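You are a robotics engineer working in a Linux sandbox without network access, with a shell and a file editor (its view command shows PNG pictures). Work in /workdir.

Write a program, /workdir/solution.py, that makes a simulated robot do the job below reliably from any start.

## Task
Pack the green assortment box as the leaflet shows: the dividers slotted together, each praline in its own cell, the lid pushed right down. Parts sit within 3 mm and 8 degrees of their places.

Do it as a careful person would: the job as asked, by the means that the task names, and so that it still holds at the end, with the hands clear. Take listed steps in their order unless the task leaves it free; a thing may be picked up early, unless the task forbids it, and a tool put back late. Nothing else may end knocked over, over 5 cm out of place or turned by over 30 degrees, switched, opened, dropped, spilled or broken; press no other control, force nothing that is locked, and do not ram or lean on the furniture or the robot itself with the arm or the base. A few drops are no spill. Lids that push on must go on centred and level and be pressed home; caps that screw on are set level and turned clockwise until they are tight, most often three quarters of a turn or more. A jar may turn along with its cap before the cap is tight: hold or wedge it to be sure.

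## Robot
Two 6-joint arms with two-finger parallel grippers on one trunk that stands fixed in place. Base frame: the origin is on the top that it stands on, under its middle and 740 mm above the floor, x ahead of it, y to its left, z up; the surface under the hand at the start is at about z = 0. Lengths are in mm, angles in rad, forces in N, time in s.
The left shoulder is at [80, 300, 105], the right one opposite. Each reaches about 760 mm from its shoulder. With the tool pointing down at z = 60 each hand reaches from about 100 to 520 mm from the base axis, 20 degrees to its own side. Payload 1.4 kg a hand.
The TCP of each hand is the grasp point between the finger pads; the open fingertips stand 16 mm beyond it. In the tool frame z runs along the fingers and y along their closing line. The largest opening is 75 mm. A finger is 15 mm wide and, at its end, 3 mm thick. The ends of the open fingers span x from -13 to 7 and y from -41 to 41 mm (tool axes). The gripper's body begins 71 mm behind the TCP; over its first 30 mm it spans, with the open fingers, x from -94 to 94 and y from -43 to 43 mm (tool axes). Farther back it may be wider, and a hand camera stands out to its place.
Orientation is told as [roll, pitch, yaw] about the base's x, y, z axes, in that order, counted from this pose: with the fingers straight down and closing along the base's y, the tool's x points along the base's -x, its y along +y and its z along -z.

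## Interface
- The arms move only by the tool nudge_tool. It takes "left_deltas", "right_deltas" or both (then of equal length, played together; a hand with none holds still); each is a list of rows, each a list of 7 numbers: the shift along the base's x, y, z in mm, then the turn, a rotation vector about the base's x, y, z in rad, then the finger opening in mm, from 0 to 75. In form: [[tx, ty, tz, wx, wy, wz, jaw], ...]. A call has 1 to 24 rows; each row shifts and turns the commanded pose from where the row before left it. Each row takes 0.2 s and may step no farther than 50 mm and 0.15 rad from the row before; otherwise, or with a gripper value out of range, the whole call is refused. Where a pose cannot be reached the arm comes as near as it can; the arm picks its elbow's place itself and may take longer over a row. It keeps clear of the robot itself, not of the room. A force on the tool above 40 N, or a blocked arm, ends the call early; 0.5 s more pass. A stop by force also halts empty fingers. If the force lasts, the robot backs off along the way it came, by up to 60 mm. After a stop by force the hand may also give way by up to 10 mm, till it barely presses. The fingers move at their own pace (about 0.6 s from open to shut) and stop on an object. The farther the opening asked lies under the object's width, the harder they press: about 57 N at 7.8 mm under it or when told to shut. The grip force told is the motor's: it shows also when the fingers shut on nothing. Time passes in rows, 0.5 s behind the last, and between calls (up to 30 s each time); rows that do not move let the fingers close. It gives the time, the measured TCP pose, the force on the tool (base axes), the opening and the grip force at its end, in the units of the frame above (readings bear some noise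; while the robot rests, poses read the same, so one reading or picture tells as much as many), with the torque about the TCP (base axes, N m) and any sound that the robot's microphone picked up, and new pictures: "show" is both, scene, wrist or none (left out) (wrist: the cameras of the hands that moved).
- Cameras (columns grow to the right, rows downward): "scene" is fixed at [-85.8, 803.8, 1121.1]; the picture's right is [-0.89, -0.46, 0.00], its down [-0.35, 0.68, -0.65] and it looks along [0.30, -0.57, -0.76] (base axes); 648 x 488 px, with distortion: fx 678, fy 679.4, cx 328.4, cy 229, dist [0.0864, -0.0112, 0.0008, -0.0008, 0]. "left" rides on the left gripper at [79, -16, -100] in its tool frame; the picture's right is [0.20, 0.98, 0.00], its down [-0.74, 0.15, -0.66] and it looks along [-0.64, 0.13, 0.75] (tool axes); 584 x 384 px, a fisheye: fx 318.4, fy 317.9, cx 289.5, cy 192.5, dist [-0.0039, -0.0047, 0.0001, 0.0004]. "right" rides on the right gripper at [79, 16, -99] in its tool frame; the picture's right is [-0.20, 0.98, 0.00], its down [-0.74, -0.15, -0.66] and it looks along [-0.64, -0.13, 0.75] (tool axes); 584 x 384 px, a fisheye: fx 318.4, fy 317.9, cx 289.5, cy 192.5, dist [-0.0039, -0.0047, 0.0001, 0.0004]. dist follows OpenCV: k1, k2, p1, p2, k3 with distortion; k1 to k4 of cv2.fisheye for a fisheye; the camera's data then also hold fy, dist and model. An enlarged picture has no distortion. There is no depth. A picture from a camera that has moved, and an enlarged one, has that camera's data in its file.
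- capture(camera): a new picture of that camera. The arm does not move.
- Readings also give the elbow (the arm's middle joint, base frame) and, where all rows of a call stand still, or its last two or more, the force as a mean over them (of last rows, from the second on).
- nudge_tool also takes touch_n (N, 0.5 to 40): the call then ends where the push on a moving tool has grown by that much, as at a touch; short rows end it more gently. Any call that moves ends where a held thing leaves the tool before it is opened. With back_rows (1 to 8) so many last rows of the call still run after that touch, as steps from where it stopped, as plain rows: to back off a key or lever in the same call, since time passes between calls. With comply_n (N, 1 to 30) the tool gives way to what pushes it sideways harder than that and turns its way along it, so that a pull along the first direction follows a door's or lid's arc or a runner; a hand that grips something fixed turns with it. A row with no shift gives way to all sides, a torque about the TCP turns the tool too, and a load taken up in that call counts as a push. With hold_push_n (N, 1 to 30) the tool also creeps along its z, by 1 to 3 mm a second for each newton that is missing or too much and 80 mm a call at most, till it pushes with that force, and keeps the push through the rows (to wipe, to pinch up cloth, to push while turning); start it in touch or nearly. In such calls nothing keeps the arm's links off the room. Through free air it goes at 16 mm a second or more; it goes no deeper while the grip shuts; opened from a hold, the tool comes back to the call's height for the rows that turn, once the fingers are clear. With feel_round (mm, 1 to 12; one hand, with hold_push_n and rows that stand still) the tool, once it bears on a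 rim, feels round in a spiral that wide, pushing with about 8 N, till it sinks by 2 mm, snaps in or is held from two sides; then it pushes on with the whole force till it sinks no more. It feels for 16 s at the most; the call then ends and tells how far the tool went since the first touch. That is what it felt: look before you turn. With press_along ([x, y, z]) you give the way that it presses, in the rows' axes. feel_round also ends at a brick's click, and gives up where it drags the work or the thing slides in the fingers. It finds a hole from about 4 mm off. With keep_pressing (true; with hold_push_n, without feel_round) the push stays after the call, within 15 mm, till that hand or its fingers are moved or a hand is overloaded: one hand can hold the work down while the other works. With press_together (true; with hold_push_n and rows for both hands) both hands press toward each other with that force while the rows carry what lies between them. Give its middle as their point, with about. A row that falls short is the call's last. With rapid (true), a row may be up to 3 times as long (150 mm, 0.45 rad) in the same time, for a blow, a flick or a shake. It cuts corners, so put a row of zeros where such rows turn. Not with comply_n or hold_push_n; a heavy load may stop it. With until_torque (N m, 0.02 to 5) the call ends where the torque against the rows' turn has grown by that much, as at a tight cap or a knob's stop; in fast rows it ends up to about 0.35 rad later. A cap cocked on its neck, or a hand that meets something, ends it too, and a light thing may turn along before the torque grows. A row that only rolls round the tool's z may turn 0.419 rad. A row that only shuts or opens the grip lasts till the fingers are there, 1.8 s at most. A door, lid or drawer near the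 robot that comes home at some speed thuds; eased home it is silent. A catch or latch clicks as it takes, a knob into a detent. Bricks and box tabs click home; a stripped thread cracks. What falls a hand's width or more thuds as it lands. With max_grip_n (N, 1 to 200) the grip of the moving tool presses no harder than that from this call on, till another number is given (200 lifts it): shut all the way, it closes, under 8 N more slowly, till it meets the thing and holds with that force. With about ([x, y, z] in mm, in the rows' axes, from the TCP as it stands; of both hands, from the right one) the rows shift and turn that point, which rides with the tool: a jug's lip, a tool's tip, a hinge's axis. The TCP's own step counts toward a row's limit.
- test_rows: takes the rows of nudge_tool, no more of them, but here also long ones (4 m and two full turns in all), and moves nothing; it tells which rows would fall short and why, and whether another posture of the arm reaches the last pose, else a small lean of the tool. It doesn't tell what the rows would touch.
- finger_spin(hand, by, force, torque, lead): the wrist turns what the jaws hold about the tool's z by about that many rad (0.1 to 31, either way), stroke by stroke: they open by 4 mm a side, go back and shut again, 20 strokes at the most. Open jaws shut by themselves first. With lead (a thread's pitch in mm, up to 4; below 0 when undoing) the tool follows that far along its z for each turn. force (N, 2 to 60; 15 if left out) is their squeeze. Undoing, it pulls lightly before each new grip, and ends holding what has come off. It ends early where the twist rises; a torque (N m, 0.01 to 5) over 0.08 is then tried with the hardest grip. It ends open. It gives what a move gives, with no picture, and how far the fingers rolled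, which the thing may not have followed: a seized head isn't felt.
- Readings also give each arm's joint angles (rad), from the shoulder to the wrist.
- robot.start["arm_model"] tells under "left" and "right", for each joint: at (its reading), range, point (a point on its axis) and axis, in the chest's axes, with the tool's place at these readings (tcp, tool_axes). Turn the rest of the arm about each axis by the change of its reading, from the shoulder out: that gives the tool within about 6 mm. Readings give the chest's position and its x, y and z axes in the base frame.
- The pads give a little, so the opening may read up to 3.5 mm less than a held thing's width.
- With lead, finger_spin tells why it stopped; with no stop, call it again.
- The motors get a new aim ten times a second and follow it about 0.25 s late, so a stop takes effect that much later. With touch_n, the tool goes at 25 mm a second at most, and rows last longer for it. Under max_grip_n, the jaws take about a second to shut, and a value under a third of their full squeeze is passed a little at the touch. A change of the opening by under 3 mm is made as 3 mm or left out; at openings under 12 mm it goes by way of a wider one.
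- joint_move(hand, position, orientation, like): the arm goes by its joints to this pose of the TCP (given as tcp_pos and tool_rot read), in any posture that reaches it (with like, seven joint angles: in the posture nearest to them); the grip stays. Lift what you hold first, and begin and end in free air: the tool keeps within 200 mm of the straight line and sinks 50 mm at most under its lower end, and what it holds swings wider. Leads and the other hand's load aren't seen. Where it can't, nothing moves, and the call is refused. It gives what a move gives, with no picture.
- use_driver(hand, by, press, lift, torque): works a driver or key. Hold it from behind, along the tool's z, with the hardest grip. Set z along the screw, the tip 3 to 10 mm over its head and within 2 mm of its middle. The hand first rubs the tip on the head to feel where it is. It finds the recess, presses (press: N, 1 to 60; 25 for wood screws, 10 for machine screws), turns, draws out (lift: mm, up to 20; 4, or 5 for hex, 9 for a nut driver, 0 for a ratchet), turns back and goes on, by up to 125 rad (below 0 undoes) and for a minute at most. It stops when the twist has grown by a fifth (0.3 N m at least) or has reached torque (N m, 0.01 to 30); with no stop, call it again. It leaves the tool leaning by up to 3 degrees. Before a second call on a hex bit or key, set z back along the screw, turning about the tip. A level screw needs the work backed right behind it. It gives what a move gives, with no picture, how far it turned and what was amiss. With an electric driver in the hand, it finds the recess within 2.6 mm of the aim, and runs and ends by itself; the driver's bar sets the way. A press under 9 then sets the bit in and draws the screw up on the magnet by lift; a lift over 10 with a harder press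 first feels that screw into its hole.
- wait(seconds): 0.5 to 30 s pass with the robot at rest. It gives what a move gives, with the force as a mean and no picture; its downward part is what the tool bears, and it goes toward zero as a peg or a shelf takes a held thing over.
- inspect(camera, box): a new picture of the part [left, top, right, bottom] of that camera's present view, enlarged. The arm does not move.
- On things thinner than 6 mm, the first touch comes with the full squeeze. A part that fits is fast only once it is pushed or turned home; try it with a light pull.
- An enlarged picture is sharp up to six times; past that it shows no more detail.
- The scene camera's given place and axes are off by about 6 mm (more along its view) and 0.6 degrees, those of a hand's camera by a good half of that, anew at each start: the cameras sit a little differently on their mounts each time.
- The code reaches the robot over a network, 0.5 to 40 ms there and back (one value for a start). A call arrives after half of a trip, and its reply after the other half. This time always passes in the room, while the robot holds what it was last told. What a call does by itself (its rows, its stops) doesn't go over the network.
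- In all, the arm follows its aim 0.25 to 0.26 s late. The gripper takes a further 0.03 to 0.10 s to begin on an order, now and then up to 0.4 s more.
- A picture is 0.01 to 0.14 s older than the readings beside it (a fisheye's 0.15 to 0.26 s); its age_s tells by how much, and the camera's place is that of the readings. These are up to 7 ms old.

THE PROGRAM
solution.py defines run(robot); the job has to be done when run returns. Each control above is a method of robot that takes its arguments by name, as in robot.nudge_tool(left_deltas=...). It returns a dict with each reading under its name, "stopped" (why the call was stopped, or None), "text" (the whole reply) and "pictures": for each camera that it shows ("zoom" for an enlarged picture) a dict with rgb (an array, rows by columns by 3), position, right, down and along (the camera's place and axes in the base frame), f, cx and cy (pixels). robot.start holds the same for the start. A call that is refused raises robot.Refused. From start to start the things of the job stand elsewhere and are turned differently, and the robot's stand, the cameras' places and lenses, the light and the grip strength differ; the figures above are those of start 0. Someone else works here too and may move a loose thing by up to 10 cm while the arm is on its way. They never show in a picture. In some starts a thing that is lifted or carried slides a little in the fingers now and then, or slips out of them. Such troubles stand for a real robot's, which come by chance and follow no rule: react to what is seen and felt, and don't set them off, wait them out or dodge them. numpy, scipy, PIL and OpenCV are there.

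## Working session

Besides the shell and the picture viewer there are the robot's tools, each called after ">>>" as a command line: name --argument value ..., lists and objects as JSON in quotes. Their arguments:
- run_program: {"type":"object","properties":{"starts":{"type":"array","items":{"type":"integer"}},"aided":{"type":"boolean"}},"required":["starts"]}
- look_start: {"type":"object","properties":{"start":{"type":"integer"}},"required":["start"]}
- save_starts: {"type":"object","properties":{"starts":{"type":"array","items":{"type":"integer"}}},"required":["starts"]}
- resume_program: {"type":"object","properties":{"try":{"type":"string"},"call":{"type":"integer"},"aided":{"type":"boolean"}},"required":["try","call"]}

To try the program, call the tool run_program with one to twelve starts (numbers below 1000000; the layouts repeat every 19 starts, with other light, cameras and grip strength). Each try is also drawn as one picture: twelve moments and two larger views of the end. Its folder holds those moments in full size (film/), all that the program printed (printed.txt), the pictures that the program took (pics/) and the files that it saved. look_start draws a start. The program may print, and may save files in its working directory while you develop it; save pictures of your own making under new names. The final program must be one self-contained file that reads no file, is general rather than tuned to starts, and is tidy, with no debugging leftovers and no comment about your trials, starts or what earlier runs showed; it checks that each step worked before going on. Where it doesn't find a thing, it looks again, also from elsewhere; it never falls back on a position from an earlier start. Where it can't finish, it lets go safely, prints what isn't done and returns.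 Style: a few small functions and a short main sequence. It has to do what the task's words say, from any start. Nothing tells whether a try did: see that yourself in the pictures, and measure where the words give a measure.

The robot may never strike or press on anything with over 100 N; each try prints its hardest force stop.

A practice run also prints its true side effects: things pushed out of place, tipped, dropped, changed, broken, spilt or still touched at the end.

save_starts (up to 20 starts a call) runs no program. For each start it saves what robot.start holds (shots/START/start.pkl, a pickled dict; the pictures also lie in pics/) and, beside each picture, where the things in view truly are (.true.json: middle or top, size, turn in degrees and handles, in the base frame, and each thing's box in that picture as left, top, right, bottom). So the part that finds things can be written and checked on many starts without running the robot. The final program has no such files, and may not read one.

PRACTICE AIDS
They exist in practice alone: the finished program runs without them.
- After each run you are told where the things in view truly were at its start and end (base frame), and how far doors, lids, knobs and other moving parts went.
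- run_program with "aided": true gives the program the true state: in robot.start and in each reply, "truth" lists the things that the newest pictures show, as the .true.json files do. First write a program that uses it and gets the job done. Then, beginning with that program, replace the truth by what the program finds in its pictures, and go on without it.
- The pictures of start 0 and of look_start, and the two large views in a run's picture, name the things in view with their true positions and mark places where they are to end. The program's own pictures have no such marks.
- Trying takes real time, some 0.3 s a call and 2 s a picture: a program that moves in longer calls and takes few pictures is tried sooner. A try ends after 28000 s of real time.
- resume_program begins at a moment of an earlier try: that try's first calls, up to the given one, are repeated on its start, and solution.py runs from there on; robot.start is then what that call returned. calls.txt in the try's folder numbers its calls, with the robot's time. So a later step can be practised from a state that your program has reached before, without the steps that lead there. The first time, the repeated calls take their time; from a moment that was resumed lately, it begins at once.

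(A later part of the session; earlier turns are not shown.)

```bash
cd /workdir; cat src/d_arm.py src/e_job.py src/f_main.py | head -c 29000
```

```text
# ---------------------------------------------------------------- arms

PLAY = np.array([10, 28, 20, 23, 19, 15]) * 1e-3    # how far a joint's command must lead before it moves
LEAN = np.array([0, -2, -7, 1, 0, 0]) * 1e-3        # where the middle of that play lies, under the arm's weight
YIELD = np.array([.33, .55, .5, .45, .35, .42])     # the share of a short further lead that it then follows
WEIGHT = np.array([1, 1, .6, 30, 30, 50])           # mm of miss for each mm and rad
NEAR_SIDE = 290
TIP = 16


class Setback(Exception):
    """A step failed and can be tried again."""


class Trouble(Exception):
    """The job can't go on."""


class Arm:
    """One arm with its camera. All poses are in the frame of this arm's own readings."""

    def __init__(self, robot, side):
        self.robot, self.side = robot, side
        model = robot.start["arm_model"][side]
        chest = np.array(robot.start["chest position"])
        joints = [j for j, axis in enumerate(model["axis"]) if norm(axis) > 0.5]
        self.home = np.array(model["at"])[joints]
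        self.limits = np.array(model["range"])[joints].T + [[0.005], [-0.005]]
        self.pivots = np.array(model["point"])[joints] + chest
        self.axes = unit(np.array(model["axis"])[joints])
        self.home_pose = pose(model["tcp"] + chest, Rotation.from_matrix(np.array(model["tool_axes"]).T).as_rotvec())
        self.breakaway = 1.4 * PLAY + [-LEAN, LEAN]
        self.jaw, self.load, self.held, self.source = 75.0, None, None, None
        self.read(robot.start)
        self.lens = View(robot.start["pictures"][side])
        self.mount = inv(self.tool) @ self.lens.pose

    def forward(self, q):
        T, pivots, axes = np.eye(4), [], []
        for pivot, axis, angle in zip(self.pivots, self.axes, q - self.home):
            pivots.append(apply(T, pivot))
            axes.append(T[:3, :3] @ axis)
            T = T @ pose(pivot, axis * angle) @ pose(-pivot)
        T = T @ self.home_pose
        return T, np.vstack([np.cross(axes, T[:3, 3] - pivots).T, np.transpose(axes)])

    def bearing(self, point):
        return np.arctan2(*(point[:2] - self.pivots[0, :2])[::-1])

    def joints_for(self, T, spare=1.5 * PLAY):
        """Joint angles for a pose. Where a joint's range ends, the tool leans and keeps its position."""
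        low, high = self.limits + [spare, -spare]
        q = np.r_[self.bearing(T[:3, 3]) * self.axes[0, 2], self.home[1:5], self.wrist(T) * self.axes[5, 2]]
        q = np.clip(q, low, high)
        for stride in np.geomspace(0.5, 0.02, 30):
            here, jacobian = self.forward(q)
            room = np.maximum(low - q, -stride), np.minimum(high - q, stride)
            step = lsq_linear(jacobian * REACH_MM[:, None], between(here, T) * REACH_MM, room, "bvls").x
            q = q + step
            if abs(step).max() < 1e-4:
                break
        return q

    def read(self, reply):
        self.reply = reply
        turn = Rotation.from_euler("xyz", reply[self.side + "_tool_rot"]).as_rotvec()
        self.tool = pose(reply[self.side + "_tcp_pos"], turn) @ DOWN
        self.q = self.joints_for(self.tool, -5 * PLAY)
        self.gap = reply[self.side + "_finger_gap"]

    def holds(self, part, force):
        return self.reply[self.side + "_grasp_force"] > force and max(part.width - 9, 0.35) < self.gap < part.width + 3

    def nudge(self, rows, **options):
        rows = [np.r_[row, self.jaw].round(6).tolist() for row in rows]
        self.read(self.robot.nudge_tool(**{self.side + "_deltas": rows}, **options))

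    def reset_aim(self):
        """Commands the present pose outright, so that later rows count from a known aim."""
        for _ in range(4):
            self.aim = self.tool
            with suppress(self.robot.Refused):
                return self.read(self.robot.joint_move(
                    hand=self.side, position=self.reply[self.side + "_tcp_pos"],
                    orientation=self.reply[self.side + "_tool_rot"], like=self.reply[self.side + "_joint angles"]))
            self.nudge([(15, 0, 15, 0, 0, 0)])
        raise Trouble(f"the {self.side} arm is stuck")

    def play(self, path, **options):
        rows = []
        for q in path:
            T = self.forward(np.clip(q, *self.limits))[0]
            step = between(self.aim, T)
            count = int(max(norm(step[:3]) / 49, norm(step[3:]) / 0.148)) + 1
            rows += [step / count] * count
            self.aim = T
        for first in range(0, len(rows), 24):
            self.nudge(rows[first:first + 24], **options)
            halted = self.reply["stopped"] or "out of reach" in self.reply["text"]
            if halted:
                note("stopped", self)
                self.reset_aim()
            if self.load and not self.holds(self.load, 1):
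                self.load = None
                raise Setback("the fingers hold nothing")
            if halted:
                return False
        return True

    @property
    def slack(self):
        """The offset of the joints' commands at which they rest most safely."""
        return (self.breakaway[1] - self.breakaway[0]) / 2

    def travel(self, *goals, pace=28):
        """Through the poses, each joint's command leading by its play."""
        path, q = [], self.q
        for goal in goals:
            start, q = q, self.joints_for(goal)
            count = int(max(norm(self.forward(q)[1][:3] @ (q - start)) / pace, abs(q - start).max() / 0.12)) + 1
            lead = LEAN / 2 + 0.85 * PLAY * np.clip((q - start) / 0.004, -1, 1)
            path += list(np.linspace(start, q, count + 1)[1:] + lead)
        return self.play(path + [path[-1], q + LEAN])

    def settle(self, goal, within, taps=8):
        """Taps the joints toward a near pose, learning how hard a tap each one needs."""
        if norm(between(self.tool, goal) * WEIGHT) > 7:
            self.travel(goal, pace=10)
        target = self.joints_for(goal)
        for _ in range(taps):
            start, jacobian = self.q, self.forward(self.q)[1] * WEIGHT[:, None]
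            wish = (target - start) * (abs(target - start) * norm(jacobian, axis=0) > 0.4 * within)
            if norm(jacobian @ (target - start)) < within or not wish.any():
                break
            which = (wish > 0).astype(int), np.arange(6)
            tap = np.sign(wish) * (self.breakaway[which] + np.minimum(0.8 * abs(wish) / YIELD, 2 * PLAY))
            rest = self.slack + np.clip(wish, -PLAY, PLAY) / 2
            if not self.play([start + np.where(wish, tap, rest), start + rest]):
                break
            short = (0.8 * wish - (self.q - start)) * np.sign(wish) / YIELD
            self.breakaway[which] = np.clip(self.breakaway[which] + np.clip(0.35 * short, -0.15 * PLAY, 0.15 * PLAY),
                                            0.6 * PLAY, 2.3 * PLAY)

    def fly(self, goal):
        """Up clear of everything, across by the near side of the table, and down to the goal."""
        step = between(self.tool, goal)
        if norm(step[:2]) < 25 and abs(step[5]) < 0.3:
            return self.travel(goal)
        cruise = self.load.cruise if self.load else CRUISE
        path = [above(T, max(cruise - T[2, 3], 0)) for T in (self.tool, goal)]
        if abs(step[1]) > 120:
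            halfway = self.forward(np.mean([self.joints_for(T) for T in path], axis=0))[0]
            path.insert(1, flat(min(NEAR_SIDE - halfway[0, 3], 0)) @ halfway)
        return self.travel(*path, goal)

    def fingers(self, opening, squeeze=200):
        """Brings the arm to rest, then moves the fingers alone."""
        rest = self.q + self.slack
        self.play([rest])
        self.jaw = opening
        self.play([rest], max_grip_n=squeeze)

    def press(self, force):
        self.nudge(np.zeros((15, 6)), hold_push_n=force, press_along=[0, 0, -1])
        note("pressed", self.tool[:3, 3], self.reply[self.side + "_contact_force"])
        self.reset_aim()

    def wrist(self, T):
        """How far the tool at this pose is turned against the arm."""
        return (yaw_of(T @ DOWN) - self.bearing(T[:3, 3]) + np.pi) % (2 * np.pi) - np.pi

    def reach(self, spot):
        return norm(spot - self.pivots[0, :2])

    def look(self, points=None):
        """The whole view of the hand's camera, or an enlargement of the part that shows these points."""
        self.lens.pose = self.tool @ self.mount
        if points is None:
            picture = self.robot.capture(camera=self.side)["pictures"][self.side]
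        else:
            pixels = self.lens.pixels(points)
            corner = np.clip(pixels.min(0) - 25, 0, self.lens.size - 60)
            box = np.r_[corner, np.clip(pixels.max(0) + 25, corner + 60, self.lens.size)]
            picture = self.robot.inspect(camera=self.side, box=[int(v) for v in box])["pictures"]["zoom"]
        view = View(picture)
        view.pose, view.screens = self.lens.pose, [(finger_shape(self.gap), self.tool, 0.8)]
        note("look", self, view)
        return view

    def calibrate(self):
        """Finds where the camera truly sits, from where it sees the fingers."""
        self.reset_aim()
        for _ in range(3):
            fingers = finger_shape(self.gap)
            view = self.look(apply(self.tool, fingers.points))
            view.screens = []
            seen = best_fit(fingers, self.tool, [view], MOUNTED, 0.5, 18)
            if seen is not None:
                self.mount = inv(seen) @ self.tool @ self.mount
                return
            self.travel(flat(-60) @ self.tool)
        raise Trouble(f"the {self.side} camera does not show the fingers")


# ---------------------------------------------------------------- finding things

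RACK = Shape([np.vstack([ring(90, 40, -5), ring(90, 40, 3.5)])])
FARTHEST = 380      # the hand keeps this side of the leaflet while it searches


def is_whole(view, part, T):
    """Whether the top of the divider at T is in sight and has one colour from end to end."""
    end = [part.shape.corners[:, 0].max(), 0, 0]
    top = apply(T, np.outer([-.92, -.8, -.6, -.2, .2, .6, .8, .92], end) + [0, 0, 17])
    tint = np.log(sample(view.soft, view.pixels(top)) + 0.03) @ part.shape.tint
    seen = in_sight(view, top)
    return seen.sum() > 6 and np.ptp(tint[seen]) < 0.22


def turn_of_bars(view, T):
    """By how much the bars on the praline at T are turned, from the direction in which its top is striped."""
    disc = np.array([(x, y, 24) for x in range(-14, 15) for y in range(-14, 15) if np.hypot(x, y) < 15]) * [.5, .5, 1]
    top = sample(view.soft, view.pixels(apply(T, disc)))
    turns = np.radians(np.arange(-90, 90, 2))
    waves = np.exp(2j * np.pi / 4.32 * disc[:, :2] @ [np.cos(turns - 0.28), np.sin(turns - 0.28)])
    return turns[norm(waves.T @ (top - top.mean(0)), axis=1).argmax()]


def praline_poses(part, view, guesses):
    """The likeliest poses near guesses that may be turned wrongly, or may have taken its side for its top."""
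    turns = [0] if part.symmetric else np.radians(np.arange(0, 360, 15))
    starts = [flat(*share * (T - view.pose)[:2, 3]) @ T @ flat(yaw=turn)
              for T in guesses for share in (0, 0.06, 0.12) for turn in turns]
    fits = sorted((fit(part.shape, T, T, [view], LOOSE) for T in starts), key=lambda result: -result[1])
    return [T @ flat(yaw=turn_of_bars(view, T) * part.symmetric) for T, _ in fits if not part.off_colour(view, T)][:3]


def look_at(arm, part, guess, doubt=LOOSE, hunt=False):
    """The part's pose from an enlarged picture of the place where it should be, or None."""
    view = arm.look(apply(guess, part.shape.corners * (1 + 0.5 * hunt)))
    radius = np.ptp(part.shape.corners[:, 0]) / 2 + 40 + 40 * ("divider" in part.name)
    guesses = (likely_places(part, view, guess[:3, 3], radius) if hunt else []) + [guess]
    for guess in praline_poses(part, view, guesses) if hunt and "praline" in part.name else guesses:
        screens = [(other.shape, guess @ other.place, 0.5) for other in part.contents]
        screens += [(RACK, guess, 0)] * ("divider" in part.name)
        T = best_fit(part.shape, guess, [view.behind(screens)], doubt, part.enough, 40 * (part.name in ("box", "lid")))
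        if T is None or part.off_colour(view, T):
            continue
        if hunt and "divider" in part.name and not is_whole(view, part, T):
            note("not whole")
            continue
        if part.symmetric and any(other[:3, 0] @ T[:3, 0] < 0 for other in part.seen.values()):
            T = T @ HALF_TURN
        part.seen[arm.side] = T
        return T
    return None


def hover(arm, spot, height, short):
    """Stands the hand so far short of the spot, which its camera then sees between the fingers."""
    spot = np.r_[min(spot[0], FARTHEST), spot[1]]
    arm.jaw = 75
    arm.fly(flat(*spot, height, arm.bearing(spot)) @ flat(-min(short, arm.reach(spot) - 150)) @ DOWN)


def find(arm, part, hint, avoid=None):
    """Looks down on the arm's side of the table, nearest the hint first, till it has the part's pose."""
    def allowed(T):
        return (100 < T[0, 3] < FARTHEST + 190 and tilt_of(T) < 0.35 and abs(T[2, 3] - part.base) < 32
                and (avoid is None or norm(T[:2, 3] - avoid[:2, 3]) > 60))

    spots = [np.array([x, y + arm.pivots[0, 1]]) for x in (190, 270, 350) for y in (-300, -150, 0, 150, 300)]
    spots = [spot for spot in spots if 120 < arm.reach(spot) < 440 and abs(spot[1]) < 500]
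    for count, spot in enumerate([hint] + sorted(spots, key=lambda spot: norm(spot - hint))):
        hover(arm, spot, 150, 70)
        for guess in likely_places(part, arm.look(), [*spot, part.base], 200):
            if allowed(guess):
                hover(arm, guess[:2, 3], 120, 25 + 12 * (count % 3))
                T = look_at(arm, part, guess, hunt=True)
                if T is not None and allowed(T):
                    return T
    raise Trouble(f"the {part.name} is nowhere to be seen")


# ---------------------------------------------------------------- picking up

RUN_UP = 2.8        # the fingers shut in strides: from this far off a praline, their last stride ends gently on it


def set_gap(arm, gap):
    """Brings the fingers to an exact opening, each time from a wider one."""
    ask = gap
    for tries_left in range(4, -1, -1):
        arm.fingers(ask)
        note("gap", arm.gap - gap)
        if abs(arm.gap - gap) < 0.45 or not tries_left:
            return
        ask -= np.clip(0.6 * (arm.gap - gap), -0.5, 0.5)
        arm.fingers(gap + 7.5 + 0.3 * tries_left)


def grip_on(arm, part, T):
    """The tool's pose in the part's frame, at the grip that suits the arm best."""
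    return min((flat(x, y, part.tips + TIP, yaw) @ DOWN for x, y, yaw in part.grips),
               key=lambda grip: arm.reach((T @ grip)[:2, 3]) + 300 * abs(arm.wrist(T @ grip)))


def take(arm, part, T, see=look_at):
    """Comes down on the part, looking again on the way, and grips it."""
    def again(*how):
        found = see(arm, part, T, *how)
        if found is None or found[:3, 0] @ T[:3, 0] < 0.9:
            raise Setback(f"the {part.name} no longer lies as it did")
        return found

    grip, depth = grip_on(arm, part, T), part.shape.corners[:, 2].max() - part.tips
    aside = np.sign(arm.mount[1, 3]) * RANDOM.uniform(6, 15)     # so that the camera sees no divider edge-on
    arm.jaw = part.width + 40
    arm.fly(above(T @ grip, depth + 36) @ flat(y=aside))
    arm.reset_aim()
    T = again(SLOTTED if "divider" in part.name else LOOSE, "praline" in part.name)
    arm.jaw = part.width + 11
    arm.settle(above(T @ grip, depth + 16), 2)
    arm.settle(above(T @ grip, min(depth, 10) + 5), 1.2)
    T = again(CLOSE)
    for height, within in ((min(depth, 10) + 2, 1.2), (4, 1.5), (0, 0.8)):
        arm.settle(above(T @ grip, height), within)
    miss = (inv(arm.tool) @ T @ grip)[:3, 3]
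    if norm(miss) > 4:
        raise Setback(f"the fingers don't get round the {part.name}")
    arm.held, arm.source = flat(y=-miss[1]) @ inv(arm.tool) @ T, arm.tool
    if "praline" in part.name:
        set_gap(arm, part.width + RUN_UP)
    arm.fingers(0, part.squeeze)
    if not arm.holds(part, 2.2):
        raise Setback(f"the fingers shut beside the {part.name}")
    arm.load = part
    note("gripped", arm, part, grip)


def lift(arm, height):
    arm.travel(above(arm.tool, 8), pace=4)
    arm.travel(above(arm.tool, height - 8), pace=15)


def let_go(arm):
    """Opens the fingers, but not so far that they are wedged between walls, and lifts them clear."""
    arm.load = None
    arm.fingers(min(arm.gap + 10, 75))
    if arm.gap < arm.jaw - 1.8:
        note("WEDGED", arm.gap, arm.jaw)
        arm.fingers(arm.gap - 3.2)
    lift(arm, 30)


def put_back(arm):
    """Sets the load down where it was taken."""
    arm.fly(above(arm.source, 30))
    arm.travel(above(arm.source, 2), pace=4)
    let_go(arm)


def park(arm):
    arm.fly(flat(270, arm.pivots[0, 1] * 1.1, 135) @ DOWN)


# ---------------------------------------------------------------- the box

def spot_box(hands, box, hint):
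    """Each free hand finds the box. For a loaded hand it has moved as it has for the other one."""
    for arm in hands:
        park(arm)
    for arm in hands:
        if arm.load is None:
            hint = find(arm, box, hint)[:2, 3]
            park(arm)
    if hands[0].load:
        loaded, free = (arm.side for arm in hands)
        move = between(box.spotted[free], box.seen[free])
        box.seen[loaded] = flat(*move[:2]) @ box.spotted[loaded] @ flat(yaw=move[5])
    box.spotted = dict(box.seen)


def draw_near(arm, box):
    """Pinches a wall of the box and draws it to where both arms reach it. Returns that spot."""
    take(arm, box, box.seen[arm.side])
    centre = (arm.tool @ arm.held)[:2, 3]
    spot = np.clip(centre, [205, -38], [205, 38])
    goal = flat(*(spot - centre)) @ arm.tool
    arm.travel(above(arm.tool, 4), above(goal, 4), pace=12)
    arm.settle(goal, 1.5)
    let_go(arm)
    return spot


def locate_box(hands, box):
    """Finds the box, and draws it nearer, by a wall beside an empty cell, if one of the arms can't work at it."""
    box.grips = [(x, y, yaw) for x in (0, -PITCH, PITCH) for y in (38.6, -38.6) for yaw in (0, np.pi)
                 if all(norm(part.place[:2, 3] - (x, y)) > 25 for part in box.contents) and (x == 0 or box.contents)]
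    hint = box.seen.get(hands[0].side, flat(260))[:2, 3]
    for limit in (412 if box.contents else 392, 412, np.inf):
        spot_box(hands, box, hint)
        reach = {arm: arm.reach(box.seen[arm.side][:2, 3]) for arm in hands}
        if max(reach.values()) < limit or not box.grips:
            return
        hint = draw_near(min((arm for arm in hands if arm.load is None), key=reach.get), box)


def watch(arm, box, attempt):
    """Stands the hand beside the box, clear of the other one, so that its camera sees it from the side."""
    way, back = -np.sign(arm.pivots[0, 1]), attempt % 3
    centre = min((B[:2, 3] for B in box.seen.values()), key=lambda centre: way * centre[1])
    arm.jaw = 75
    arm.fly(flat(*centre, 0, (2 - 0.15 * back) * way) @ flat(-235 - 20 * back, 50 * way, 115 + 12 * back)
            @ pose(turn=(0, -0.5, 0)) @ flat(yaw=-way * np.pi / 2) @ DOWN)
    if look_at(arm, box, box.seen[arm.side], np.multiply(1.5, LOOSE)) is None:
        raise Setback("the watching hand does not see the box")


def gauge(hands, box, part, T, doubt):
    """Pose of the part in the box's frame, near T, from both hands' cameras; None if they don't show it.

    Each camera is placed by the larger of the two things, then the smaller is fitted to both pictures."""
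    arm, poses = hands[0], {box: np.eye(4), **{other: other.place for other in box.contents}, part: T}
    large, small = (part, box) if part.name == "lid" else (box, part)
    fingers = inv(box.seen[arm.side]) @ arm.tool

    def all_but(thing):
        return [(other.shape, at, 0.7) for other, at in poses.items() if other is not thing]

    views = {}
    for hand in hands:
        B = box.seen[hand.side]
        view = hand.look(apply(B, np.vstack([box.shape.corners, apply(T, part.shape.corners)]))).relative_to(B)
        view.screens += [(finger_shape(arm.gap), fingers, 2)] * (hand is not arm)
        found = best_fit(large.shape, poses[large], [view.behind(all_but(large))], LOOSE, large.enough, 16)
        if found is None:
            note("inbox", arm, part, None)
            return None
        shift = poses[large] @ inv(found)
        views[hand] = view.relative_to(inv(shift))
        if hand is arm:
            fingers = shift @ fingers
        if small is box or hand is arm and arm.load:
            poses[small] = shift @ (T if small is part else np.eye(4))
    found = best_fit(small.shape, poses[small], [view.behind(all_but(small)) for view in views.values()],
                     doubt if small is part else STANDING, 0.28 if arm.load is small else 0.4)
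    if found is None:
        note("inbox", arm, part, None)
        return None
    poses[small] = found
    for hand, view in views.items():
        box.seen[hand.side] = hand.lens.pose @ inv(view.pose) @ poses[box]
    T = inv(poses[box]) @ poses[part]
    if arm.load:
        arm.held = inv(arm.tool) @ box.seen[arm.side] @ T
    note("inbox", arm, part, T)
    return T


def misfit(part, T, goal):
    """How far the part's underside is beside the goal and above it, at the worst corner."""
    corners = part.shape.corners[part.shape.corners[:, 2] < 1]
    off = apply(T, corners) - apply(goal, corners)
    return norm(off[:, :2], axis=1).max(), off[:, 2].max()


def carried(arm, box):
    """The pose of the hand's load in the box's frame."""
    return inv(box.seen[arm.side]) @ arm.tool @ arm.held


def tool_for(arm, box, height):
    """The tool's pose that holds its load so high over its place."""
    return box.seen[arm.side] @ above(arm.load.place, height) @ inv(arm.held)


def carry_over(arm, box):
    """Brings the load over its place, whichever way round suits the wrist."""
    part = arm.load
    lift(arm, 40)
    if abs(arm.wrist(tool_for(arm, box, 0))) > np.pi / 2:
        if part.symmetric:
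            part.place = part.place @ HALF_TURN
        elif not any("praline" in other.name for other in box.contents if other is not part):
            box.seen = {side: B @ HALF_TURN for side, B in box.seen.items()}
    arm.fly(tool_for(arm, box, 42))
    arm.reset_aim()


def lower_in(hands, box, stage):
    """Lines the load up over its place and lowers it in stages, starting anew where it catches."""
    arm, part = hands[0], hands[0].load

    def level():
        return max(part.stages[stage][0], part.clear - inv(arm.held)[2] @ [0, 0, TIP, 1])

    for _ in range(20):
        T = gauge(hands, box, part, carried(arm, box), SAGGING if part.clear and stage else PINCHED)
        if T is None:
            raise Setback(f"the cameras don't show the {part.name} over the box")
        now, (side, up) = T[2, 3] - FLOOR, misfit(part, T, above(part.place, level()))
        note("stage", stage, side, up)
        if up > (4 if part.clear else 2.2) or side > part.astray:
            stage = 0
        elif side < part.stages[stage][1] and not (part.clear and stage and now < level() - 1.2):
            if stage == len(part.stages) - 1:
                return
            stage += 1
        within = np.clip(0.7 * part.stages[stage][1], 0.55, 0.8 if stage < 2 else 1.2)
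        if stage == 0 and not 18 < now < 26:
            arm.settle(tool_for(arm, box, 25 if now > 26 else 21), 1.5)
        elif stage > 0:
            for height in np.linspace(now, level(), 2 + int(abs(now - level()) / (6 if part.clear else 2.6)))[1:-1]:
                arm.settle(tool_for(arm, box, height), 1.5 if part.clear else within, 4)
        arm.settle(tool_for(arm, box, level()), within, 4 if stage else 8)
    raise Setback(f"the {part.name} does not go in")


def put_in(hands, box, force):
    """Takes the load to its place, seats it and lets go."""
    arm, part = hands[0], hands[0].load
    side, up = misfit(part, carried(arm, box), part.place)
    inside = side < part.astray and up < 14
    if not inside:
        carry_over(arm, box)
    lower_in(hands, box, len(part.stages) - 1 if inside else 0)
    if part.name == "lid":
        for height in np.arange(carried(arm, box)[2, 3] - FLOOR - 3, 1, -3):
            arm.settle(tool_for(arm, box, height), 1.2, 3)
        arm.press(force)
    elif "divider" in part.name:
        arm.travel(tool_for(arm, box, -3), pace=3)
    let_go(arm)


def look_in(hands, box, part):
    """The pose in which the part lies at its place in the box, or None."""
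    arm = hands[0]
    for aside in (0, 12):
        T = box.seen[arm.side] @ part.place
        arm.jaw = 75
        arm.fly(above(T @ grip_on(arm, part, T), 45 + aside) @ flat(-aside, aside))
        T = gauge(hands, box, part, part.place, part.resting)
        if T is not None:
            return T
    return None


def sits(part, T, within):
    """Whether the part is down in its place, within so many mm and the like turn. The box itself centres its lid."""
    off = six_of(inv(part.place) @ T)
    centred = norm(off[:2]) < within * (2 if part.name == "lid" else 1)
    return centred and np.degrees(norm(off[3:])) < within * 8 / 3 and off[2] < within * 0.6


# ---------------------------------------------------------------- the job

CELLS = (("raspberry", 1, 1), ("white", 0, 1), ("dark", -1, 1),         # the leaflet's back row,
         ("pistachio", -1, -1), ("orange", 0, -1), ("violet", 1, -1))   # then its front row


def fetch(hands, box, part, T, hint):
    """Takes hold of the part: where it lies askew in the box, or else where the search finds it."""
    arm = hands[0]

    def see(arm, part, T, *_):
        T = gauge(hands, box, part, inv(box.seen[arm.side]) @ T, part.resting)
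        return T if T is None else box.seen[arm.side] @ T

    B = box.seen[arm.side]
    where = find(arm, part, hint, B if "divider" in part.name else None) if T is None else B @ T
    if norm(where[:2, 3] - B[:2, 3]) < 75:
        part.tips = max(part.tips, part.clear)
    take(arm, part, where, look_at if T is None else see)


def pack(hands, box, part, ready):
    """Fetches the part and puts it in, till the pictures show it in its place."""
    arm, puts = hands[0], 2 * (part in box.contents)
    hint = np.array([280, 0.85 * arm.pivots[0, 1]])
    for attempt in range(10):
        try:
            if not ready:
                locate_box(hands, box)
                watch(hands[1], box, attempt)
                ready = True
            if arm.load is None:
                T = look_in(hands, box, part) if part in box.contents else None
                if T is not None and sits(part, T, min(1.8 + 0.35 * puts, 3)):
                    return
                box.contents = [other for other in box.contents if other is not part]
                fetch(hands, box, part, T, hint)
            put_in(hands, box, 28 + 2 * min(puts, 1))
            box.contents.append(part)
            puts += 1
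        except Setback as setback:
            note("RETRY", setback, arm.tool[:3, 3])
            print(f"Trying the {part.name} again, since {setback}.")
            for hand in hands[:1] if ready else hands:
                with suppress(Setback):
                    lift(hand, 30) if hand.load else let_go(hand)
            if ready and arm.load is None:
                hint = arm.tool[:2, 3]
            if ready and norm(arm.tool[:2, 3] - box.seen[arm.side][:2, 3]) < 75:
                ready = arm.load is None and part.name == "lid"     # under its lid the box can't be found anew
                if arm.load is None and part not in box.contents:
                    box.contents.append(part)
    raise Trouble(f"the {part.name} does not get into its place")


def steps(left, right):
    """The leaflet's order, with the hand that packs and the hand that watches. The pralines get a second look."""
    dividers = [make_divider(True, flat(z=FLOOR))] + [make_divider(False, flat(x, 0, FLOOR, np.pi / 2))
                                                      for x in (-PITCH / 2, PITCH / 2)]
    pralines = [make_praline(kind, flat(column * PITCH, row * PITCH / 2, FLOOR)) for kind, column, row in CELLS]
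    return ([((left, right), part) for part in dividers] + [((right, left), part) for part in pralines + pralines[:-1]]
            + [((left, right), make_lid())])


def run(robot):
    left, right, box = Arm(robot, "left"), Arm(robot, "right"), make_box()
    todo, last_hands = steps(left, right), None
    try:
        left.calibrate()
        right.calibrate()
        while todo:
            hands, part = todo[0]
            note("STEP", part.name)
            pack(hands, box, part, ready=hands == last_hands)
            todo, last_hands = todo[1:], hands
        print("Done: the box is packed and closed.")
    except (Trouble, robot.Refused) as trouble:
        missing = dict.fromkeys(part.name fo
```

>>> run_program --starts '[134,135,136,137,138,139,140,141,142,143,144,145]'

```text
start 134: the program ran to its end; ended at 834 s after 712 calls; force stops 0; side effects: none; picture: runs/052_start134/film.png
truly, at the start (base frame, mm): assortment box middle [268.0, 1.0, 11.0], turned 126.0 degrees; long divider middle [311.0, 286.0, 14.0], turned -106.0 degrees; short divider middle [234.0, 308.0, 14.0], turned -106.0 degrees; short divider middle [273.0, 297.0, 14.0], turned -106.0 degrees; dark praline middle [327.0, -233.0, 16.0], turned -72.0 degrees; white praline middle [272.0, -163.0, 16.0], turned -140.0 degrees; raspberry praline middle [316.0, -292.0, 16.0], turned -55.0 degrees; pistachio praline middle [251.0, -281.0, 16.0], turned -106.0 degrees; orange praline middle [337.0, -174.0, 16.0], turned -89.0 degrees; violet praline middle [262.0, -222.0, 16.0], turned -123.0 degrees; assortment box lid middle [425.0, 353.0, 32.0], turned 76.0 degrees; divider rack middle [306.0, 287.0, 5.0], turned -106.0 degrees; praline tray middle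 [294.0, -227.0, 4.0], turned -100.0 degrees; leaflet middle [546.0, -66.0, 133.0], turned -82.0 degrees
truly, at the end (base frame, mm): assortment box middle [268.0, 2.0, 11.0], turned 126.0 degrees; long divider middle [268.0, 2.0, 13.0], turned 126.0 degrees; short divider middle [257.0, 17.0, 13.0], turned 36.0 degrees; short divider middle [280.0, -14.0, 13.0], turned 36.0 degrees; dark praline middle [276.0, -39.0, 16.0], turned 126.0 degrees; white praline middle [253.0, -9.0, 16.0], turned -53.0 degrees; raspberry praline middle [230.0, 22.0, 16.0], turned 126.0 degrees; pistachio praline middle [305.0, -16.0, 16.0], turned -54.0 degrees; orange praline middle [284.0, 14.0, 16.0], turned -55.0 degrees; violet praline middle [261.0, 45.0, 16.0], turned -53.0 degrees; assortment box lid middle [268.0, 2.0, 29.0], turned -54.0 degrees; divider rack middle [304.0, 288.0, 5.0], turned -106.0 degrees; praline tray middle [294.0, -227.0, 4.0], turned -100.0 degrees; leaflet middle [546.0, -66.0, 133.0], turned -82.0 degrees
Trying the lid again, since the fingers hold nothing.
Done: the box is packed and closed.

start 135: the program ran to its end; ended at 904 s after 777 calls; force stops 0; side effects: none; picture: runs/052_start135/film.png
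truly, at the start (base frame, mm): assortment box middle [243.0, -128.0, 11.0], turned -69.0 degrees; long divider middle [261.0, 175.0, 14.0], turned -94.0 degrees; short divider middle [181.0, 180.0, 14.0], turned -94.0 degrees; short divider middle [221.0, 177.0, 14.0], turned -94.0 degrees; dark praline middle [289.0, -335.0, 16.0], turned -61.0 degrees; white praline middle [222.0, -276.0, 16.0], turned -129.0 degrees; raspberry praline middle [290.0, -395.0, 16.0], turned -44.0 degrees; pistachio praline middle [224.0, -396.0, 16.0], turned -95.0 degrees; orange praline middle [288.0, -275.0, 16.0], turned -78.0 degrees; violet praline middle [224.0, -336.0, 16.0], turned -112.0 degrees; assortment box lid middle [340.0, 111.0, 33.0], turned -103.0 degrees; praline tray middle [256.0, -335.0, 4.0], turned -89.0 degrees; leaflet middle [522.0, -119.0, 133.0], turned -86.0 degrees; divider rack middle [256.0, 175.0, 5.0], turned -94.0 degrees
truly, at the end (base frame, mm): assortment box middle [204.0, -39.0, 11.0], turned -69.0 degrees; long divider middle [204.0, -39.0, 13.0], turned -69.0 degrees; short divider middle [196.0, -21.0, 13.0], turned 21.0 degrees; short divider middle [211.0, -56.0, 13.0], turned 21.0 degrees; dark praline middle [200.0, -81.0, 16.0], turned 111.0 degrees; white praline middle [187.0, -45.0, 16.0], turned -73.0 degrees; raspberry praline middle [173.0, -9.0, 16.0], turned 111.0 degrees; pistachio praline middle [235.0, -68.0, 16.0], turned 112.0 degrees; orange praline middle [222.0, -33.0, 16.0], turned 111.0 degrees; violet praline middle [208.0, 3.0, 16.0], turned -69.0 degrees; assortment box lid middle [203.0, -38.0, 29.0], turned -69.0 degrees; praline tray middle [256.0, -335.0, 4.0], turned -89.0 degrees; divider rack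 middle [254.0, 175.0, 5.0], turned -93.0 degrees; leaflet middle [522.0, -119.0, 133.0], turned -86.0 degrees
Trying the violet praline again, since the violet praline no longer lies as it did.
Done: the box is packed and closed.

start 136: the program ran to its end; ended at 764 s after 684 calls; force stops 0; side effects: none; picture: runs/052_start136/film.png
truly, at the start (base frame, mm): assortment box middle [278.0, -2.0, 11.0], turned -70.0 degrees; long divider middle [283.0, 239.0, 14.0], turned -73.0 degrees; short divider middle [245.0, 228.0, 14.0], turned -73.0 degrees; dark praline middle [333.0, -239.0, 16.0], turned -68.0 degrees; white praline middle [273.0, -173.0, 16.0], turned -136.0 degrees; raspberry praline middle [327.0, -299.0, 16.0], turned -51.0 degrees; pistachio praline middle [261.0, -293.0, 16.0], turned -102.0 degrees; orange praline middle [339.0, -180.0, 16.0], turned -85.0 degrees; violet praline middle [268.0, -233.0, 16.0], turned -119.0 degrees; assortment box lid middle [342.0, 257.0, 35.0], turned -73.0 degrees; praline tray middle [300.0, -236.0, 4.0], turned -96.0 degrees; divider rack middle [278.0, 238.0, 5.0], turned -73.0 degrees; leaflet middle [524.0, -21.0, 133.0], turned -90.0 degrees
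truly, at the end (base frame, mm): assortment box middle [278.0, -2.0, 11.0], turned -70.0 degrees; long divider middle [278.0, -2.0, 13.0], turned -70.0 degrees; short divider middle [284.0, -20.0, 13.0], turned 20.0 degrees; short divider middle [271.0, 17.0, 13.0], turned 20.0 degrees; dark praline middle [274.0, -44.0, 16.0], turned 111.0 degrees; white praline middle [261.0, -10.0, 16.0], turned -69.0 degrees; raspberry praline middle [247.0, 27.0, 16.0], turned 111.0 degrees; pistachio praline middle [310.0, -31.0, 16.0], turned -70.0 degrees; orange praline middle [297.0, 5.0, 16.0], turned -70.0 degrees; violet praline middle [283.0, 41.0, 16.0], turned -70.0 degrees; assortment box lid middle [278.0, -1.0, 29.0], turned -70.0 degrees; divider rack middle [278.0, 238.0, 5.0], turned -74.0 degrees; praline tray middle [300.0, -236.0, 4.0], turned -96.0 degrees; leaflet middle [524.0, -21.0, 133.0], turned -90.0 degrees
Done: the box is packed and closed.

start 137: the program ran to its end; ended at 849 s after 792 calls; force stops 0; side effects: none; picture: runs/052_start137/film.png
truly, at the start (base frame, mm): assortment box middle [229.0, -77.0, 11.0], turned -7.0 degrees; long divider middle [311.0, 195.0, 14.0], turned -90.0 degrees; short divider middle [231.0, 195.0, 14.0], turned -90.0 degrees; short divider middle [271.0, 195.0, 14.0], turned -90.0 degrees; dark praline middle [339.0, -295.0, 16.0], turned -62.0 degrees; white praline middle [273.0, -235.0, 16.0], turned -130.0 degrees; raspberry praline middle [339.0, -355.0, 16.0], turned -45.0 degrees; pistachio praline middle [273.0, -355.0, 16.0], turned -96.0 degrees; orange praline middle [339.0, -235.0, 16.0], turned -79.0 degrees; violet praline middle [273.0, -295.0, 16.0],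 turned -113.0 degrees; assortment box lid middle [372.0, 195.0, 35.0], turned -90.0 degrees; praline tray middle [306.0, -295.0, 4.0], turned -90.0 degrees; divider rack middle [306.0, 195.0, 5.0], turned -90.0 degrees; leaflet middle [557.0, -134.0, 133.0], turned -78.0 degrees
truly, at the end (base frame, mm): assortment box middle [206.0, -29.0, 11.0], turned -7.0 degrees; long divider middle [206.0, -29.0, 13.0], turned -7.0 degrees; short divider middle [225.0, -31.0, 13.0], turned -97.0 degrees; short divider middle [187.0, -27.0, 13.0], turned -97.0 degrees; dark praline middle [171.0, -5.0, 16.0], turned -6.0 degrees; white praline middle [209.0, -10.0, 16.0], turned 173.0 degrees; raspberry praline middle [246.0, -14.0, 16.0], turned -8.0 degrees; pistachio praline middle [165.0, -42.0, 16.0], turned -7.0 degrees; orange praline middle [203.0, -48.0, 16.0], turned 173.0 degrees; violet praline middle [242.0, -52.0, 16.0], turned 174.0 degrees; assortment box lid middle [207.0, -28.0, 29.0], turned -7.0 degrees; praline tray middle [306.0, -295.0, 4.0], turned -90.0 degrees; divider rack middle [306.0, 195.0, 5.0], turned -90.0 degrees; leaflet middle [557.0, -134.0, 133.0], turned -78.0 degrees
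Trying the pistachio praline again, since the pistachio praline no longer lies as it did.
Done: the box is packed and closed.

start 138: the program ran to its end; ended at 845 s after 748 calls; force stops 0; side effects: none; picture: runs/052_start138/film.png
truly, at the start (base frame, mm): assortment box middle [296.0, 121.0, 11.0], turned -51.0 degrees; long divider middle [290.0, 355.0, 14.0], turned -99.0 degrees; short divider middle [211.0, 368.0, 14.0], turned -99.0 degrees; short divider middle [250.0, 362.0, 14.0], turned -99.0 degrees; dark praline middle [339.0, -145.0, 16.0], turned -62.0 degrees; white praline middle [273.0, -85.0, 16.0], turned -130.0 degrees; raspberry praline middle [339.0, -205.0, 16.0], turned -45.0 degrees; pistachio praline middle [273.0, -205.0, 16.0], turned -96.0 degrees; orange praline middle [339.0, -85.0, 16.0], turned -79.0 degrees; violet praline middle [273.0, -145.0, 16.0], turned -113.0 degrees; assortment box lid middle [396.0, 395.0, 33.0], turned -3.0 degrees; divider rack middle [285.0, 356.0, 5.0], turned -99.0 degrees; praline tray middle [306.0, -145.0, 4.0], turned -90.0 degrees; leaflet middle [531.0, 11.0, 133.0], turned -96.0 degrees
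truly, at the end (base frame, mm): assortment box middle [211.0, 50.0, 11.0], turned -51.0 degrees; long divider middle [211.0, 50.0, 13.0], turned 129.0 degrees; short divider middle [223.0, 35.0, 13.0], turned 39.0 degrees; short divider middle [199.0, 66.0, 13.0], turned 39.0 degrees; dark praline middle [220.0, 8.0, 16.0], turned 129.0 degrees; white praline middle [196.0, 38.0, 16.0], turned -51.0 degrees; raspberry praline middle [173.0, 69.0, 16.0], turned 127.0 degrees; pistachio praline middle [249.0, 33.0, 16.0], turned -51.0 degrees; orange praline middle [226.0, 62.0, 16.0], turned -51.0 degrees; violet praline middle [201.0, 92.0, 16.0], turned -50.0 degrees; assortment box lid middle [210.0, 50.0, 29.0], turned -51.0 degrees; divider rack middle [286.0, 356.0, 5.0], turned -99.0 degrees; praline tray middle [306.0, -145.0, 4.0], turned -90.0 degrees; leaflet middle [531.0, 11.0, 133.0], turned -96.0 degrees
Done: the box is packed and closed.

start 139: the program ran to its end; ended at 887 s after 774 calls; force stops 0; side effects: none; picture: runs/052_start139/film.png
truly, at the start (base frame, mm): assortment box middle [319.0, 54.0, 11.0], turned 150.0 degrees; long divider middle [280.0, 304.0, 14.0], turned -118.0 degrees; short divider middle [210.0, 342.0, 14.0], turned -118.0 degrees; short divider middle [245.0, 323.0, 14.0], turned -118.0 degrees; dark praline middle [340.0, -174.0, 16.0], turned -64.0 degrees; white praline middle [276.0, -112.0, 16.0], turned -132.0 degrees; raspberry praline middle [338.0, -234.0, 16.0], turned -47.0 degrees; pistachio praline middle [272.0, -232.0, 16.0], turned -98.0 degrees; orange praline middle [342.0, -114.0, 16.0], turned -81.0 degrees; violet praline middle [274.0, -172.0, 16.0], turned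 -115.0 degrees; assortment box lid middle [334.0, 275.0, 35.0], turned -118.0 degrees; divider rack middle [276.0, 306.0, 5.0], turned -118.0 degrees; praline tray middle [307.0, -173.0, 4.0], turned -92.0 degrees; leaflet middle [552.0, 120.0, 133.0], turned -96.0 degrees
truly, at the end (base frame, mm): assortment box middle [207.0, 40.0, 11.0], turned 151.0 degrees; long divider middle [207.0, 40.0, 13.0], turned 151.0 degrees; short divider middle [223.0, 32.0, 13.0], turned 61.0 degrees; short divider middle [190.0, 49.0, 13.0], turned 61.0 degrees; dark praline middle [231.0, 6.0, 16.0], turned 152.0 degrees; white praline middle [199.0, 24.0, 16.0], turned -30.0 degrees; raspberry praline middle [165.0, 43.0, 16.0], turned 149.0 degrees; pistachio praline middle [250.0, 38.0, 16.0], turned -30.0 degrees; orange praline middle [217.0, 57.0, 16.0], turned -29.0 degrees; violet praline middle [184.0, 76.0, 16.0], turned -28.0 degrees; assortment box lid middle [207.0, 39.0, 29.0], turned 151.0 degrees; divider rack middle [274.0, 307.0, 5.0], turned -118.0 degrees; praline tray middle [307.0, -173.0, 4.0], turned -92.0 degrees; leaflet middle [552.0, 120.0, 133.0], turned -96.0 degrees
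Trying the long divider again, since the long divider no longer lies as it did.
Done: the box is packed and closed.

start 140: the program ran to its end; ended at 974 s after 899 calls; force stops 0; side effects: none; picture: runs/052_start140/film.png
truly, at the start (base frame, mm): assortment box middle [319.0, 69.0, 11.0], turned 59.0 degrees; long divider middle [291.0, 343.0, 14.0], turned -82.0 degrees; short divider middle [212.0, 333.0, 14.0], turned -82.0 degrees; short divider middle [251.0, 338.0, 14.0], turned -82.0 degrees; dark praline middle [337.0, -142.0, 16.0], turned -65.0 degrees; white praline middle [275.0, -78.0, 16.0], turned -133.0 degrees; raspberry praline middle [334.0, -201.0, 16.0], turned -48.0 degrees; pistachio praline middle [268.0, -198.0, 16.0], turned -99.0 degrees; orange praline middle [341.0, -82.0, 16.0], turned -82.0 degrees; violet praline middle [272.0, -138.0, 16.0], turned -116.0 degrees; assortment box lid middle [351.0, 352.0, 35.0], turned -82.0 degrees; divider rack middle [286.0, 343.0, 5.0], turned -82.0 degrees; praline tray middle [304.0, -140.0, 4.0], turned -93.0 degrees; leaflet middle [567.0, 6.0, 133.0], turned -80.0 degrees
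truly, at the end (base frame, mm): assortment box middle [215.0, 53.0, 11.0], turned 57.0 degrees; long divider middle [215.0, 52.0, 13.0], turned 57.0 degrees; short divider middle [205.0, 36.0, 13.0], turned 148.0 degrees; short divider middle [225.0, 68.0, 13.0], turned 147.0 degrees; dark praline middle [177.0, 31.0, 16.0], turned -122.0 degrees; white praline middle [199.0, 62.0, 16.0], turned -123.0 degrees; raspberry praline middle [220.0, 95.0, 16.0], turned 58.0 degrees; pistachio praline middle [210.0, 10.0, 16.0], turned -124.0 degrees; orange praline middle [231.0, 43.0, 16.0], turned -124.0 degrees; violet praline middle [252.0, 74.0, 16.0], turned -124.0 degrees; assortment box lid middle [214.0, 53.0, 29.0], turned 57.0 degrees; divider rack middle [286.0, 343.0, 5.0], turned -82.0 degrees; praline tray middle [304.0, -140.0, 4.0], turned -93.0 degrees; leaflet middle [567.0, 6.0, 133.0], turned -80.0 degrees
Done: the box is packed and closed.

start 141: the program ran to its end; ended at 807 s after 713 calls; force stops 0; side effects: none; picture: runs/052_start141/film.png
truly, at the start (base frame, mm): assortment box middle [249.0, -59.0, 11.0], turned -148.0 degrees; long divider middle [248.0, 226.0, 14.0], turned -83.0 degrees; short divider middle [208.0, 222.0, 14.0], turned -83.0 degrees; dark praline middle [274.0, -301.0, 16.0], turned -76.0 degrees; white praline middle [224.0, -227.0, 16.0], turned -144.0 degrees; raspberry praline middle [260.0, -359.0, 16.0], turned -59.0 degrees; pistachio praline middle [196.0, -343.0, 16.0], turned -110.0 degrees; orange praline middle [289.0, -242.0, 16.0], turned -93.0 degrees; violet praline middle [210.0, -285.0, 16.0], turned -127.0 degrees; assortment box lid middle [327.0, 260.0,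 35.0], turned -72.0 degrees; praline tray middle [242.0, -293.0, 4.0], turned -104.0 degrees; divider rack middle [243.0, 226.0, 5.0], turned -83.0 degrees; leaflet middle [509.0, -78.0, 133.0], turned -99.0 degrees
truly, at the end (base frame, mm): assortment box middle [206.0, -33.0, 11.0], turned -147.0 degrees; long divider middle [206.0, -33.0, 13.0], turned -147.0 degrees; short divider middle [190.0, -44.0, 13.0], turned -57.0 degrees; short divider middle [222.0, -23.0, 13.0], turned -57.0 degrees; dark praline middle [164.0, -38.0, 16.0], turned 33.0 degrees; white praline middle [194.0, -17.0, 16.0], turned -147.0 degrees; raspberry praline middle [228.0, 4.0, 16.0], turned 31.0 degrees; pistachio praline middle [185.0, -69.0, 16.0], turned -147.0 degrees; orange praline middle [216.0, -49.0, 16.0], turned -147.0 degrees; violet praline middle [248.0, -29.0, 16.0], turned -148.0 degrees; assortment box lid middle [206.0, -33.0, 29.0], turned -147.0 degrees; praline tray middle [242.0, -293.0, 4.0], turned -104.0 degrees; divider rack middle [242.0, 226.0, 5.0], turned -84.0 degrees; leaflet middle [509.0, -78.0, 133.0], turned -99.0 degrees
Trying the white praline again, since the white praline no longer lies as it did.
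Done: the box is packed and closed.

start 142: the program ran to its end; ended at 857 s after 754 calls; force stops 0; side effects: none; picture: runs/052_start142/film.png
truly, at the start (base frame, mm): assortment box middle [280.0, -123.0, 11.0], turned 119.0 degrees; long divider middle [284.0, 166.0, 14.0], turned -94.0 degrees; short divider middle [204.0, 172.0, 14.0], turned -94.0 degrees; short divider middle [244.0, 169.0, 14.0], turned -94.0 degrees; dark praline middle [339.0, -345.0, 16.0], turned -62.0 degrees; white praline middle [273.0, -285.0, 16.0], turned -130.0 degrees; raspberry praline middle [339.0, -405.0, 16.0], turned -45.0 degrees; pistachio praline middle [273.0, -405.0, 16.0], turned -96.0 degrees; orange praline middle [339.0, -285.0, 16.0], turned -79.0 degrees; violet praline middle [273.0, -345.0, 16.0], turned -113.0 degrees; assortment box lid middle [383.0, 229.0, 32.0], turned -78.0 degrees; leaflet middle [512.0, -180.0, 133.0], turned -90.0 degrees; praline tray middle [306.0, -345.0, 4.0], turned -90.0 degrees; divider rack middle [279.0, 166.0, 5.0], turned -94.0 degrees
truly, at the end (base frame, mm): assortment box middle [216.0, -52.0, 11.0], turned 120.0 degrees; long divider middle [216.0, -52.0, 13.0], turned -60.0 degrees; short divider middle [226.0, -68.0, 13.0], turned -150.0 degrees; short divider middle [206.0, -35.0, 13.0], turned -150.0 degrees; dark praline middle [220.0, -94.0, 16.0], turned 121.0 degrees; white praline middle [199.0, -62.0, 16.0], turned -60.0 degrees; raspberry praline middle [180.0, -29.0, 16.0], turned 121.0 degrees; pistachio praline middle [252.0, -76.0, 16.0], turned 120.0 degrees; orange praline middle [233.0, -42.0, 16.0], turned 120.0 degrees; violet praline middle [214.0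, -9.0, 16.0], turned -59.0 degrees; assortment box lid middle [216.0, -52.0, 29.0], turned -60.0 degrees; praline tray middle [306.0, -345.0, 4.0], turned -90.0 degrees; divider rack middle [282.0, 166.0, 5.0], turned -94.0 degrees; leaflet middle [512.0, -180.0, 133.0], turned -90.0 degrees
Done: the box is packed and closed.

start 143: the program ran to its end; ended at 809 s after 695 calls; force stops 0; side effects: none; picture: runs/052_start143/film.png
truly, at the start (base frame, mm): assortment box middle [267.0, 14.0, 11.0], turned 130.0 degrees; long divider middle [305.0, 285.0, 14.0], turned -116.0 degrees; short divider middle [233.0, 320.0, 14.0], turned -116.0 degrees; short divider middle [269.0, 302.0, 14.0], turned -116.0 degrees; dark praline middle [332.0, -242.0, 16.0], turned -68.0 degrees; white praline middle [273.0, -175.0, 16.0], turned -136.0 degrees; raspberry praline middle [326.0, -302.0, 16.0], turned -51.0 degrees; pistachio praline middle [260.0, -294.0, 16.0], turned -102.0 degrees; orange praline middle [339.0, -182.0, 16.0], turned -85.0 degrees; violet praline middle [267.0, -235.0, 16.0], turned -119.0 degrees; assortment box lid middle [360.0, 259.0, 35.0], turned -116.0 degrees; divider rack middle [301.0, 287.0, 5.0], turned -116.0 degrees; praline tray middle [300.0, -238.0, 4.0], turned -96.0 degrees; leaflet middle [511.0, -85.0, 133.0], turned -89.0 degrees
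truly, at the end (base frame, mm): assortment box middle [269.0, 17.0, 11.0], turned 130.0 degrees; long divider middle [269.0, 17.0, 13.0], turned 131.0 degrees; short divider middle [281.0, 3.0, 13.0], turned 40.0 degrees; short divider middle [256.0, 32.0, 13.0], turned 40.0 degrees; dark praline middle [279.0, -24.0, 16.0], turned 131.0 degrees; white praline middle [255.0, 5.0, 16.0], turned -50.0 degrees; raspberry praline middle [231.0, 34.0, 16.0], turned 128.0 degrees; pistachio praline middle [308.0, 1.0, 16.0], turned -50.0 degrees; orange praline middle [284.0, 28.0, 16.0], turned -50.0 degrees; violet praline middle [259.0, 59.0, 16.0], turned -49.0 degrees; assortment box lid middle [268.0, 17.0, 29.0], turned 130.0 degrees; divider rack middle [298.0, 289.0, 5.0], turned -115.0 degrees; praline tray middle [300.0, -238.0, 4.0], turned -96.0 degrees; leaflet middle [511.0, -85.0, 133.0], turned -89.0 degrees
Done: the box is packed and closed.

start 144: the program ran to its end; ended at 764 s after 687 calls; force stops 0; side effects: none; picture: runs/052_start144/film.png
truly, at the start (base frame, mm): assortment box middle [239.0, -3.0, 11.0], turned -72.0 degrees; long divider middle [311.0, 245.0, 14.0], turned -90.0 degrees; short divider middle [231.0, 245.0, 14.0], turned -90.0 degrees; short divider middle [271.0, 245.0, 14.0], turned -90.0 degrees; dark praline middle [331.0, -230.0, 16.0], turned -68.0 degrees; white praline middle [271.0, -164.0, 16.0], turned -136.0 degrees; raspberry praline middle [325.0, -289.0, 16.0], turned -51.0 degrees; pistachio praline middle [259.0, -283.0, 16.0], turned -102.0 degrees; orange praline middle [336.0, -170.0, 16.0], turned -85.0 degrees; violet praline middle [265.0, -223.0, 16.0], turned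 -119.0 degrees; assortment box lid middle [385.0, 166.0, 33.0], turned -95.0 degrees; divider rack middle [306.0, 245.0, 5.0], turned -90.0 degrees; praline tray middle [298.0, -226.0, 4.0], turned -96.0 degrees; leaflet middle [555.0, 34.0, 133.0], turned -89.0 degrees
truly, at the end (base frame, mm): assortment box middle [240.0, -4.0, 11.0], turned -72.0 degrees; long divider middle [240.0, -4.0, 13.0], turned -72.0 degrees; short divider middle [245.0, -22.0, 13.0], turned 18.0 degrees; short divider middle [234.0, 14.0, 13.0], turned 18.0 degrees; dark praline middle [234.0, -46.0, 16.0], turned 108.0 degrees; white praline middle [222.0, -10.0, 16.0], turned -75.0 degrees; raspberry praline middle [209.0, 26.0, 16.0], turned 109.0 degrees; pistachio praline middle [269.0, -35.0, 16.0], turned -74.0 degrees; orange praline middle [257.0, 2.0, 16.0], turned -71.0 degrees; violet praline middle [247.0, 39.0, 16.0], turned -72.0 degrees; assortment box lid middle [240.0, -4.0, 29.0], turned -72.0 degrees; divider rack middle [308.0, 245.0, 5.0], turned -90.0 degrees; praline tray middle [298.0, -226.0, 4.0], turned -96.0 degrees; leaflet middle [555.0, 34.0, 133.0], turned -89.0 degrees
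Trying the lid again, since the fingers hold nothing.
Done: the box is packed and closed.

start 145: the program ran to its end; ended at 909 s after 797 calls; force stops 0; side effects: none; picture: runs/052_start145/film.png
truly, at the start (base frame, mm): assortment box middle [304.0, 2.0, 11.0], turned -47.0 degrees; long divider middle [297.0, 266.0, 14.0], turned -100.0 degrees; short divider middle [219.0, 280.0, 14.0], turned -100.0 degrees; short divider middle [258.0, 273.0, 14.0], turned -100.0 degrees; dark praline middle [339.0, -245.0, 16.0], turned -62.0 degrees; white praline middle [273.0, -185.0, 16.0], turned -130.0 degrees; raspberry praline middle [339.0, -305.0, 16.0], turned -45.0 degrees; pistachio praline middle [273.0, -305.0, 16.0], turned -96.0 degrees; orange praline middle [339.0, -185.0, 16.0], turned -79.0 degrees; violet praline middle [273.0, -245.0, 16.0], turned -113.0 degrees; assortment box lid middle [403.0, 298.0, 34.0], turned -161.0 degrees; divider rack middle [292.0, 267.0, 5.0], turned -100.0 degrees; praline tray middle [306.0, -245.0, 4.0], turned -90.0 degrees; leaflet middle [568.0, -22.0, 133.0], turned -90.0 degrees
truly, at the end (base frame, mm): assortment box middle [206.0, 6.0, 11.0], turned -46.0 degrees; long divider middle [206.0, 6.0, 13.0], turned 134.0 degrees; short divider middle [219.0, -8.0, 13.0], turned 44.0 degrees; short divider middle [193.0, 20.0, 13.0], turned 44.0 degrees; dark praline middle [219.0, -35.0, 16.0], turned 134.0 degrees; white praline middle [193.0, -7.0, 16.0], turned -46.0 degrees; raspberry praline middle [166.0, 21.0, 16.0], turned 132.0 degrees; pistachio praline middle [245.0, -7.0, 16.0], turned -46.0 degrees; orange praline middle [221.0, 20.0, 16.0], turned -46.0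 degrees; violet praline middle [194.0, 47.0, 16.0], turned -45.0 degrees; assortment box lid middle [206.0, 7.0, 29.0], turned 134.0 degrees; divider rack middle [292.0, 267.0, 5.0], turned -100.0 degrees; praline tray middle [306.0, -245.0, 4.0], turned -90.0 degrees; leaflet middle [568.0, -22.0, 133.0], turned -90.0 degrees
Done: the box is packed and closed.
```

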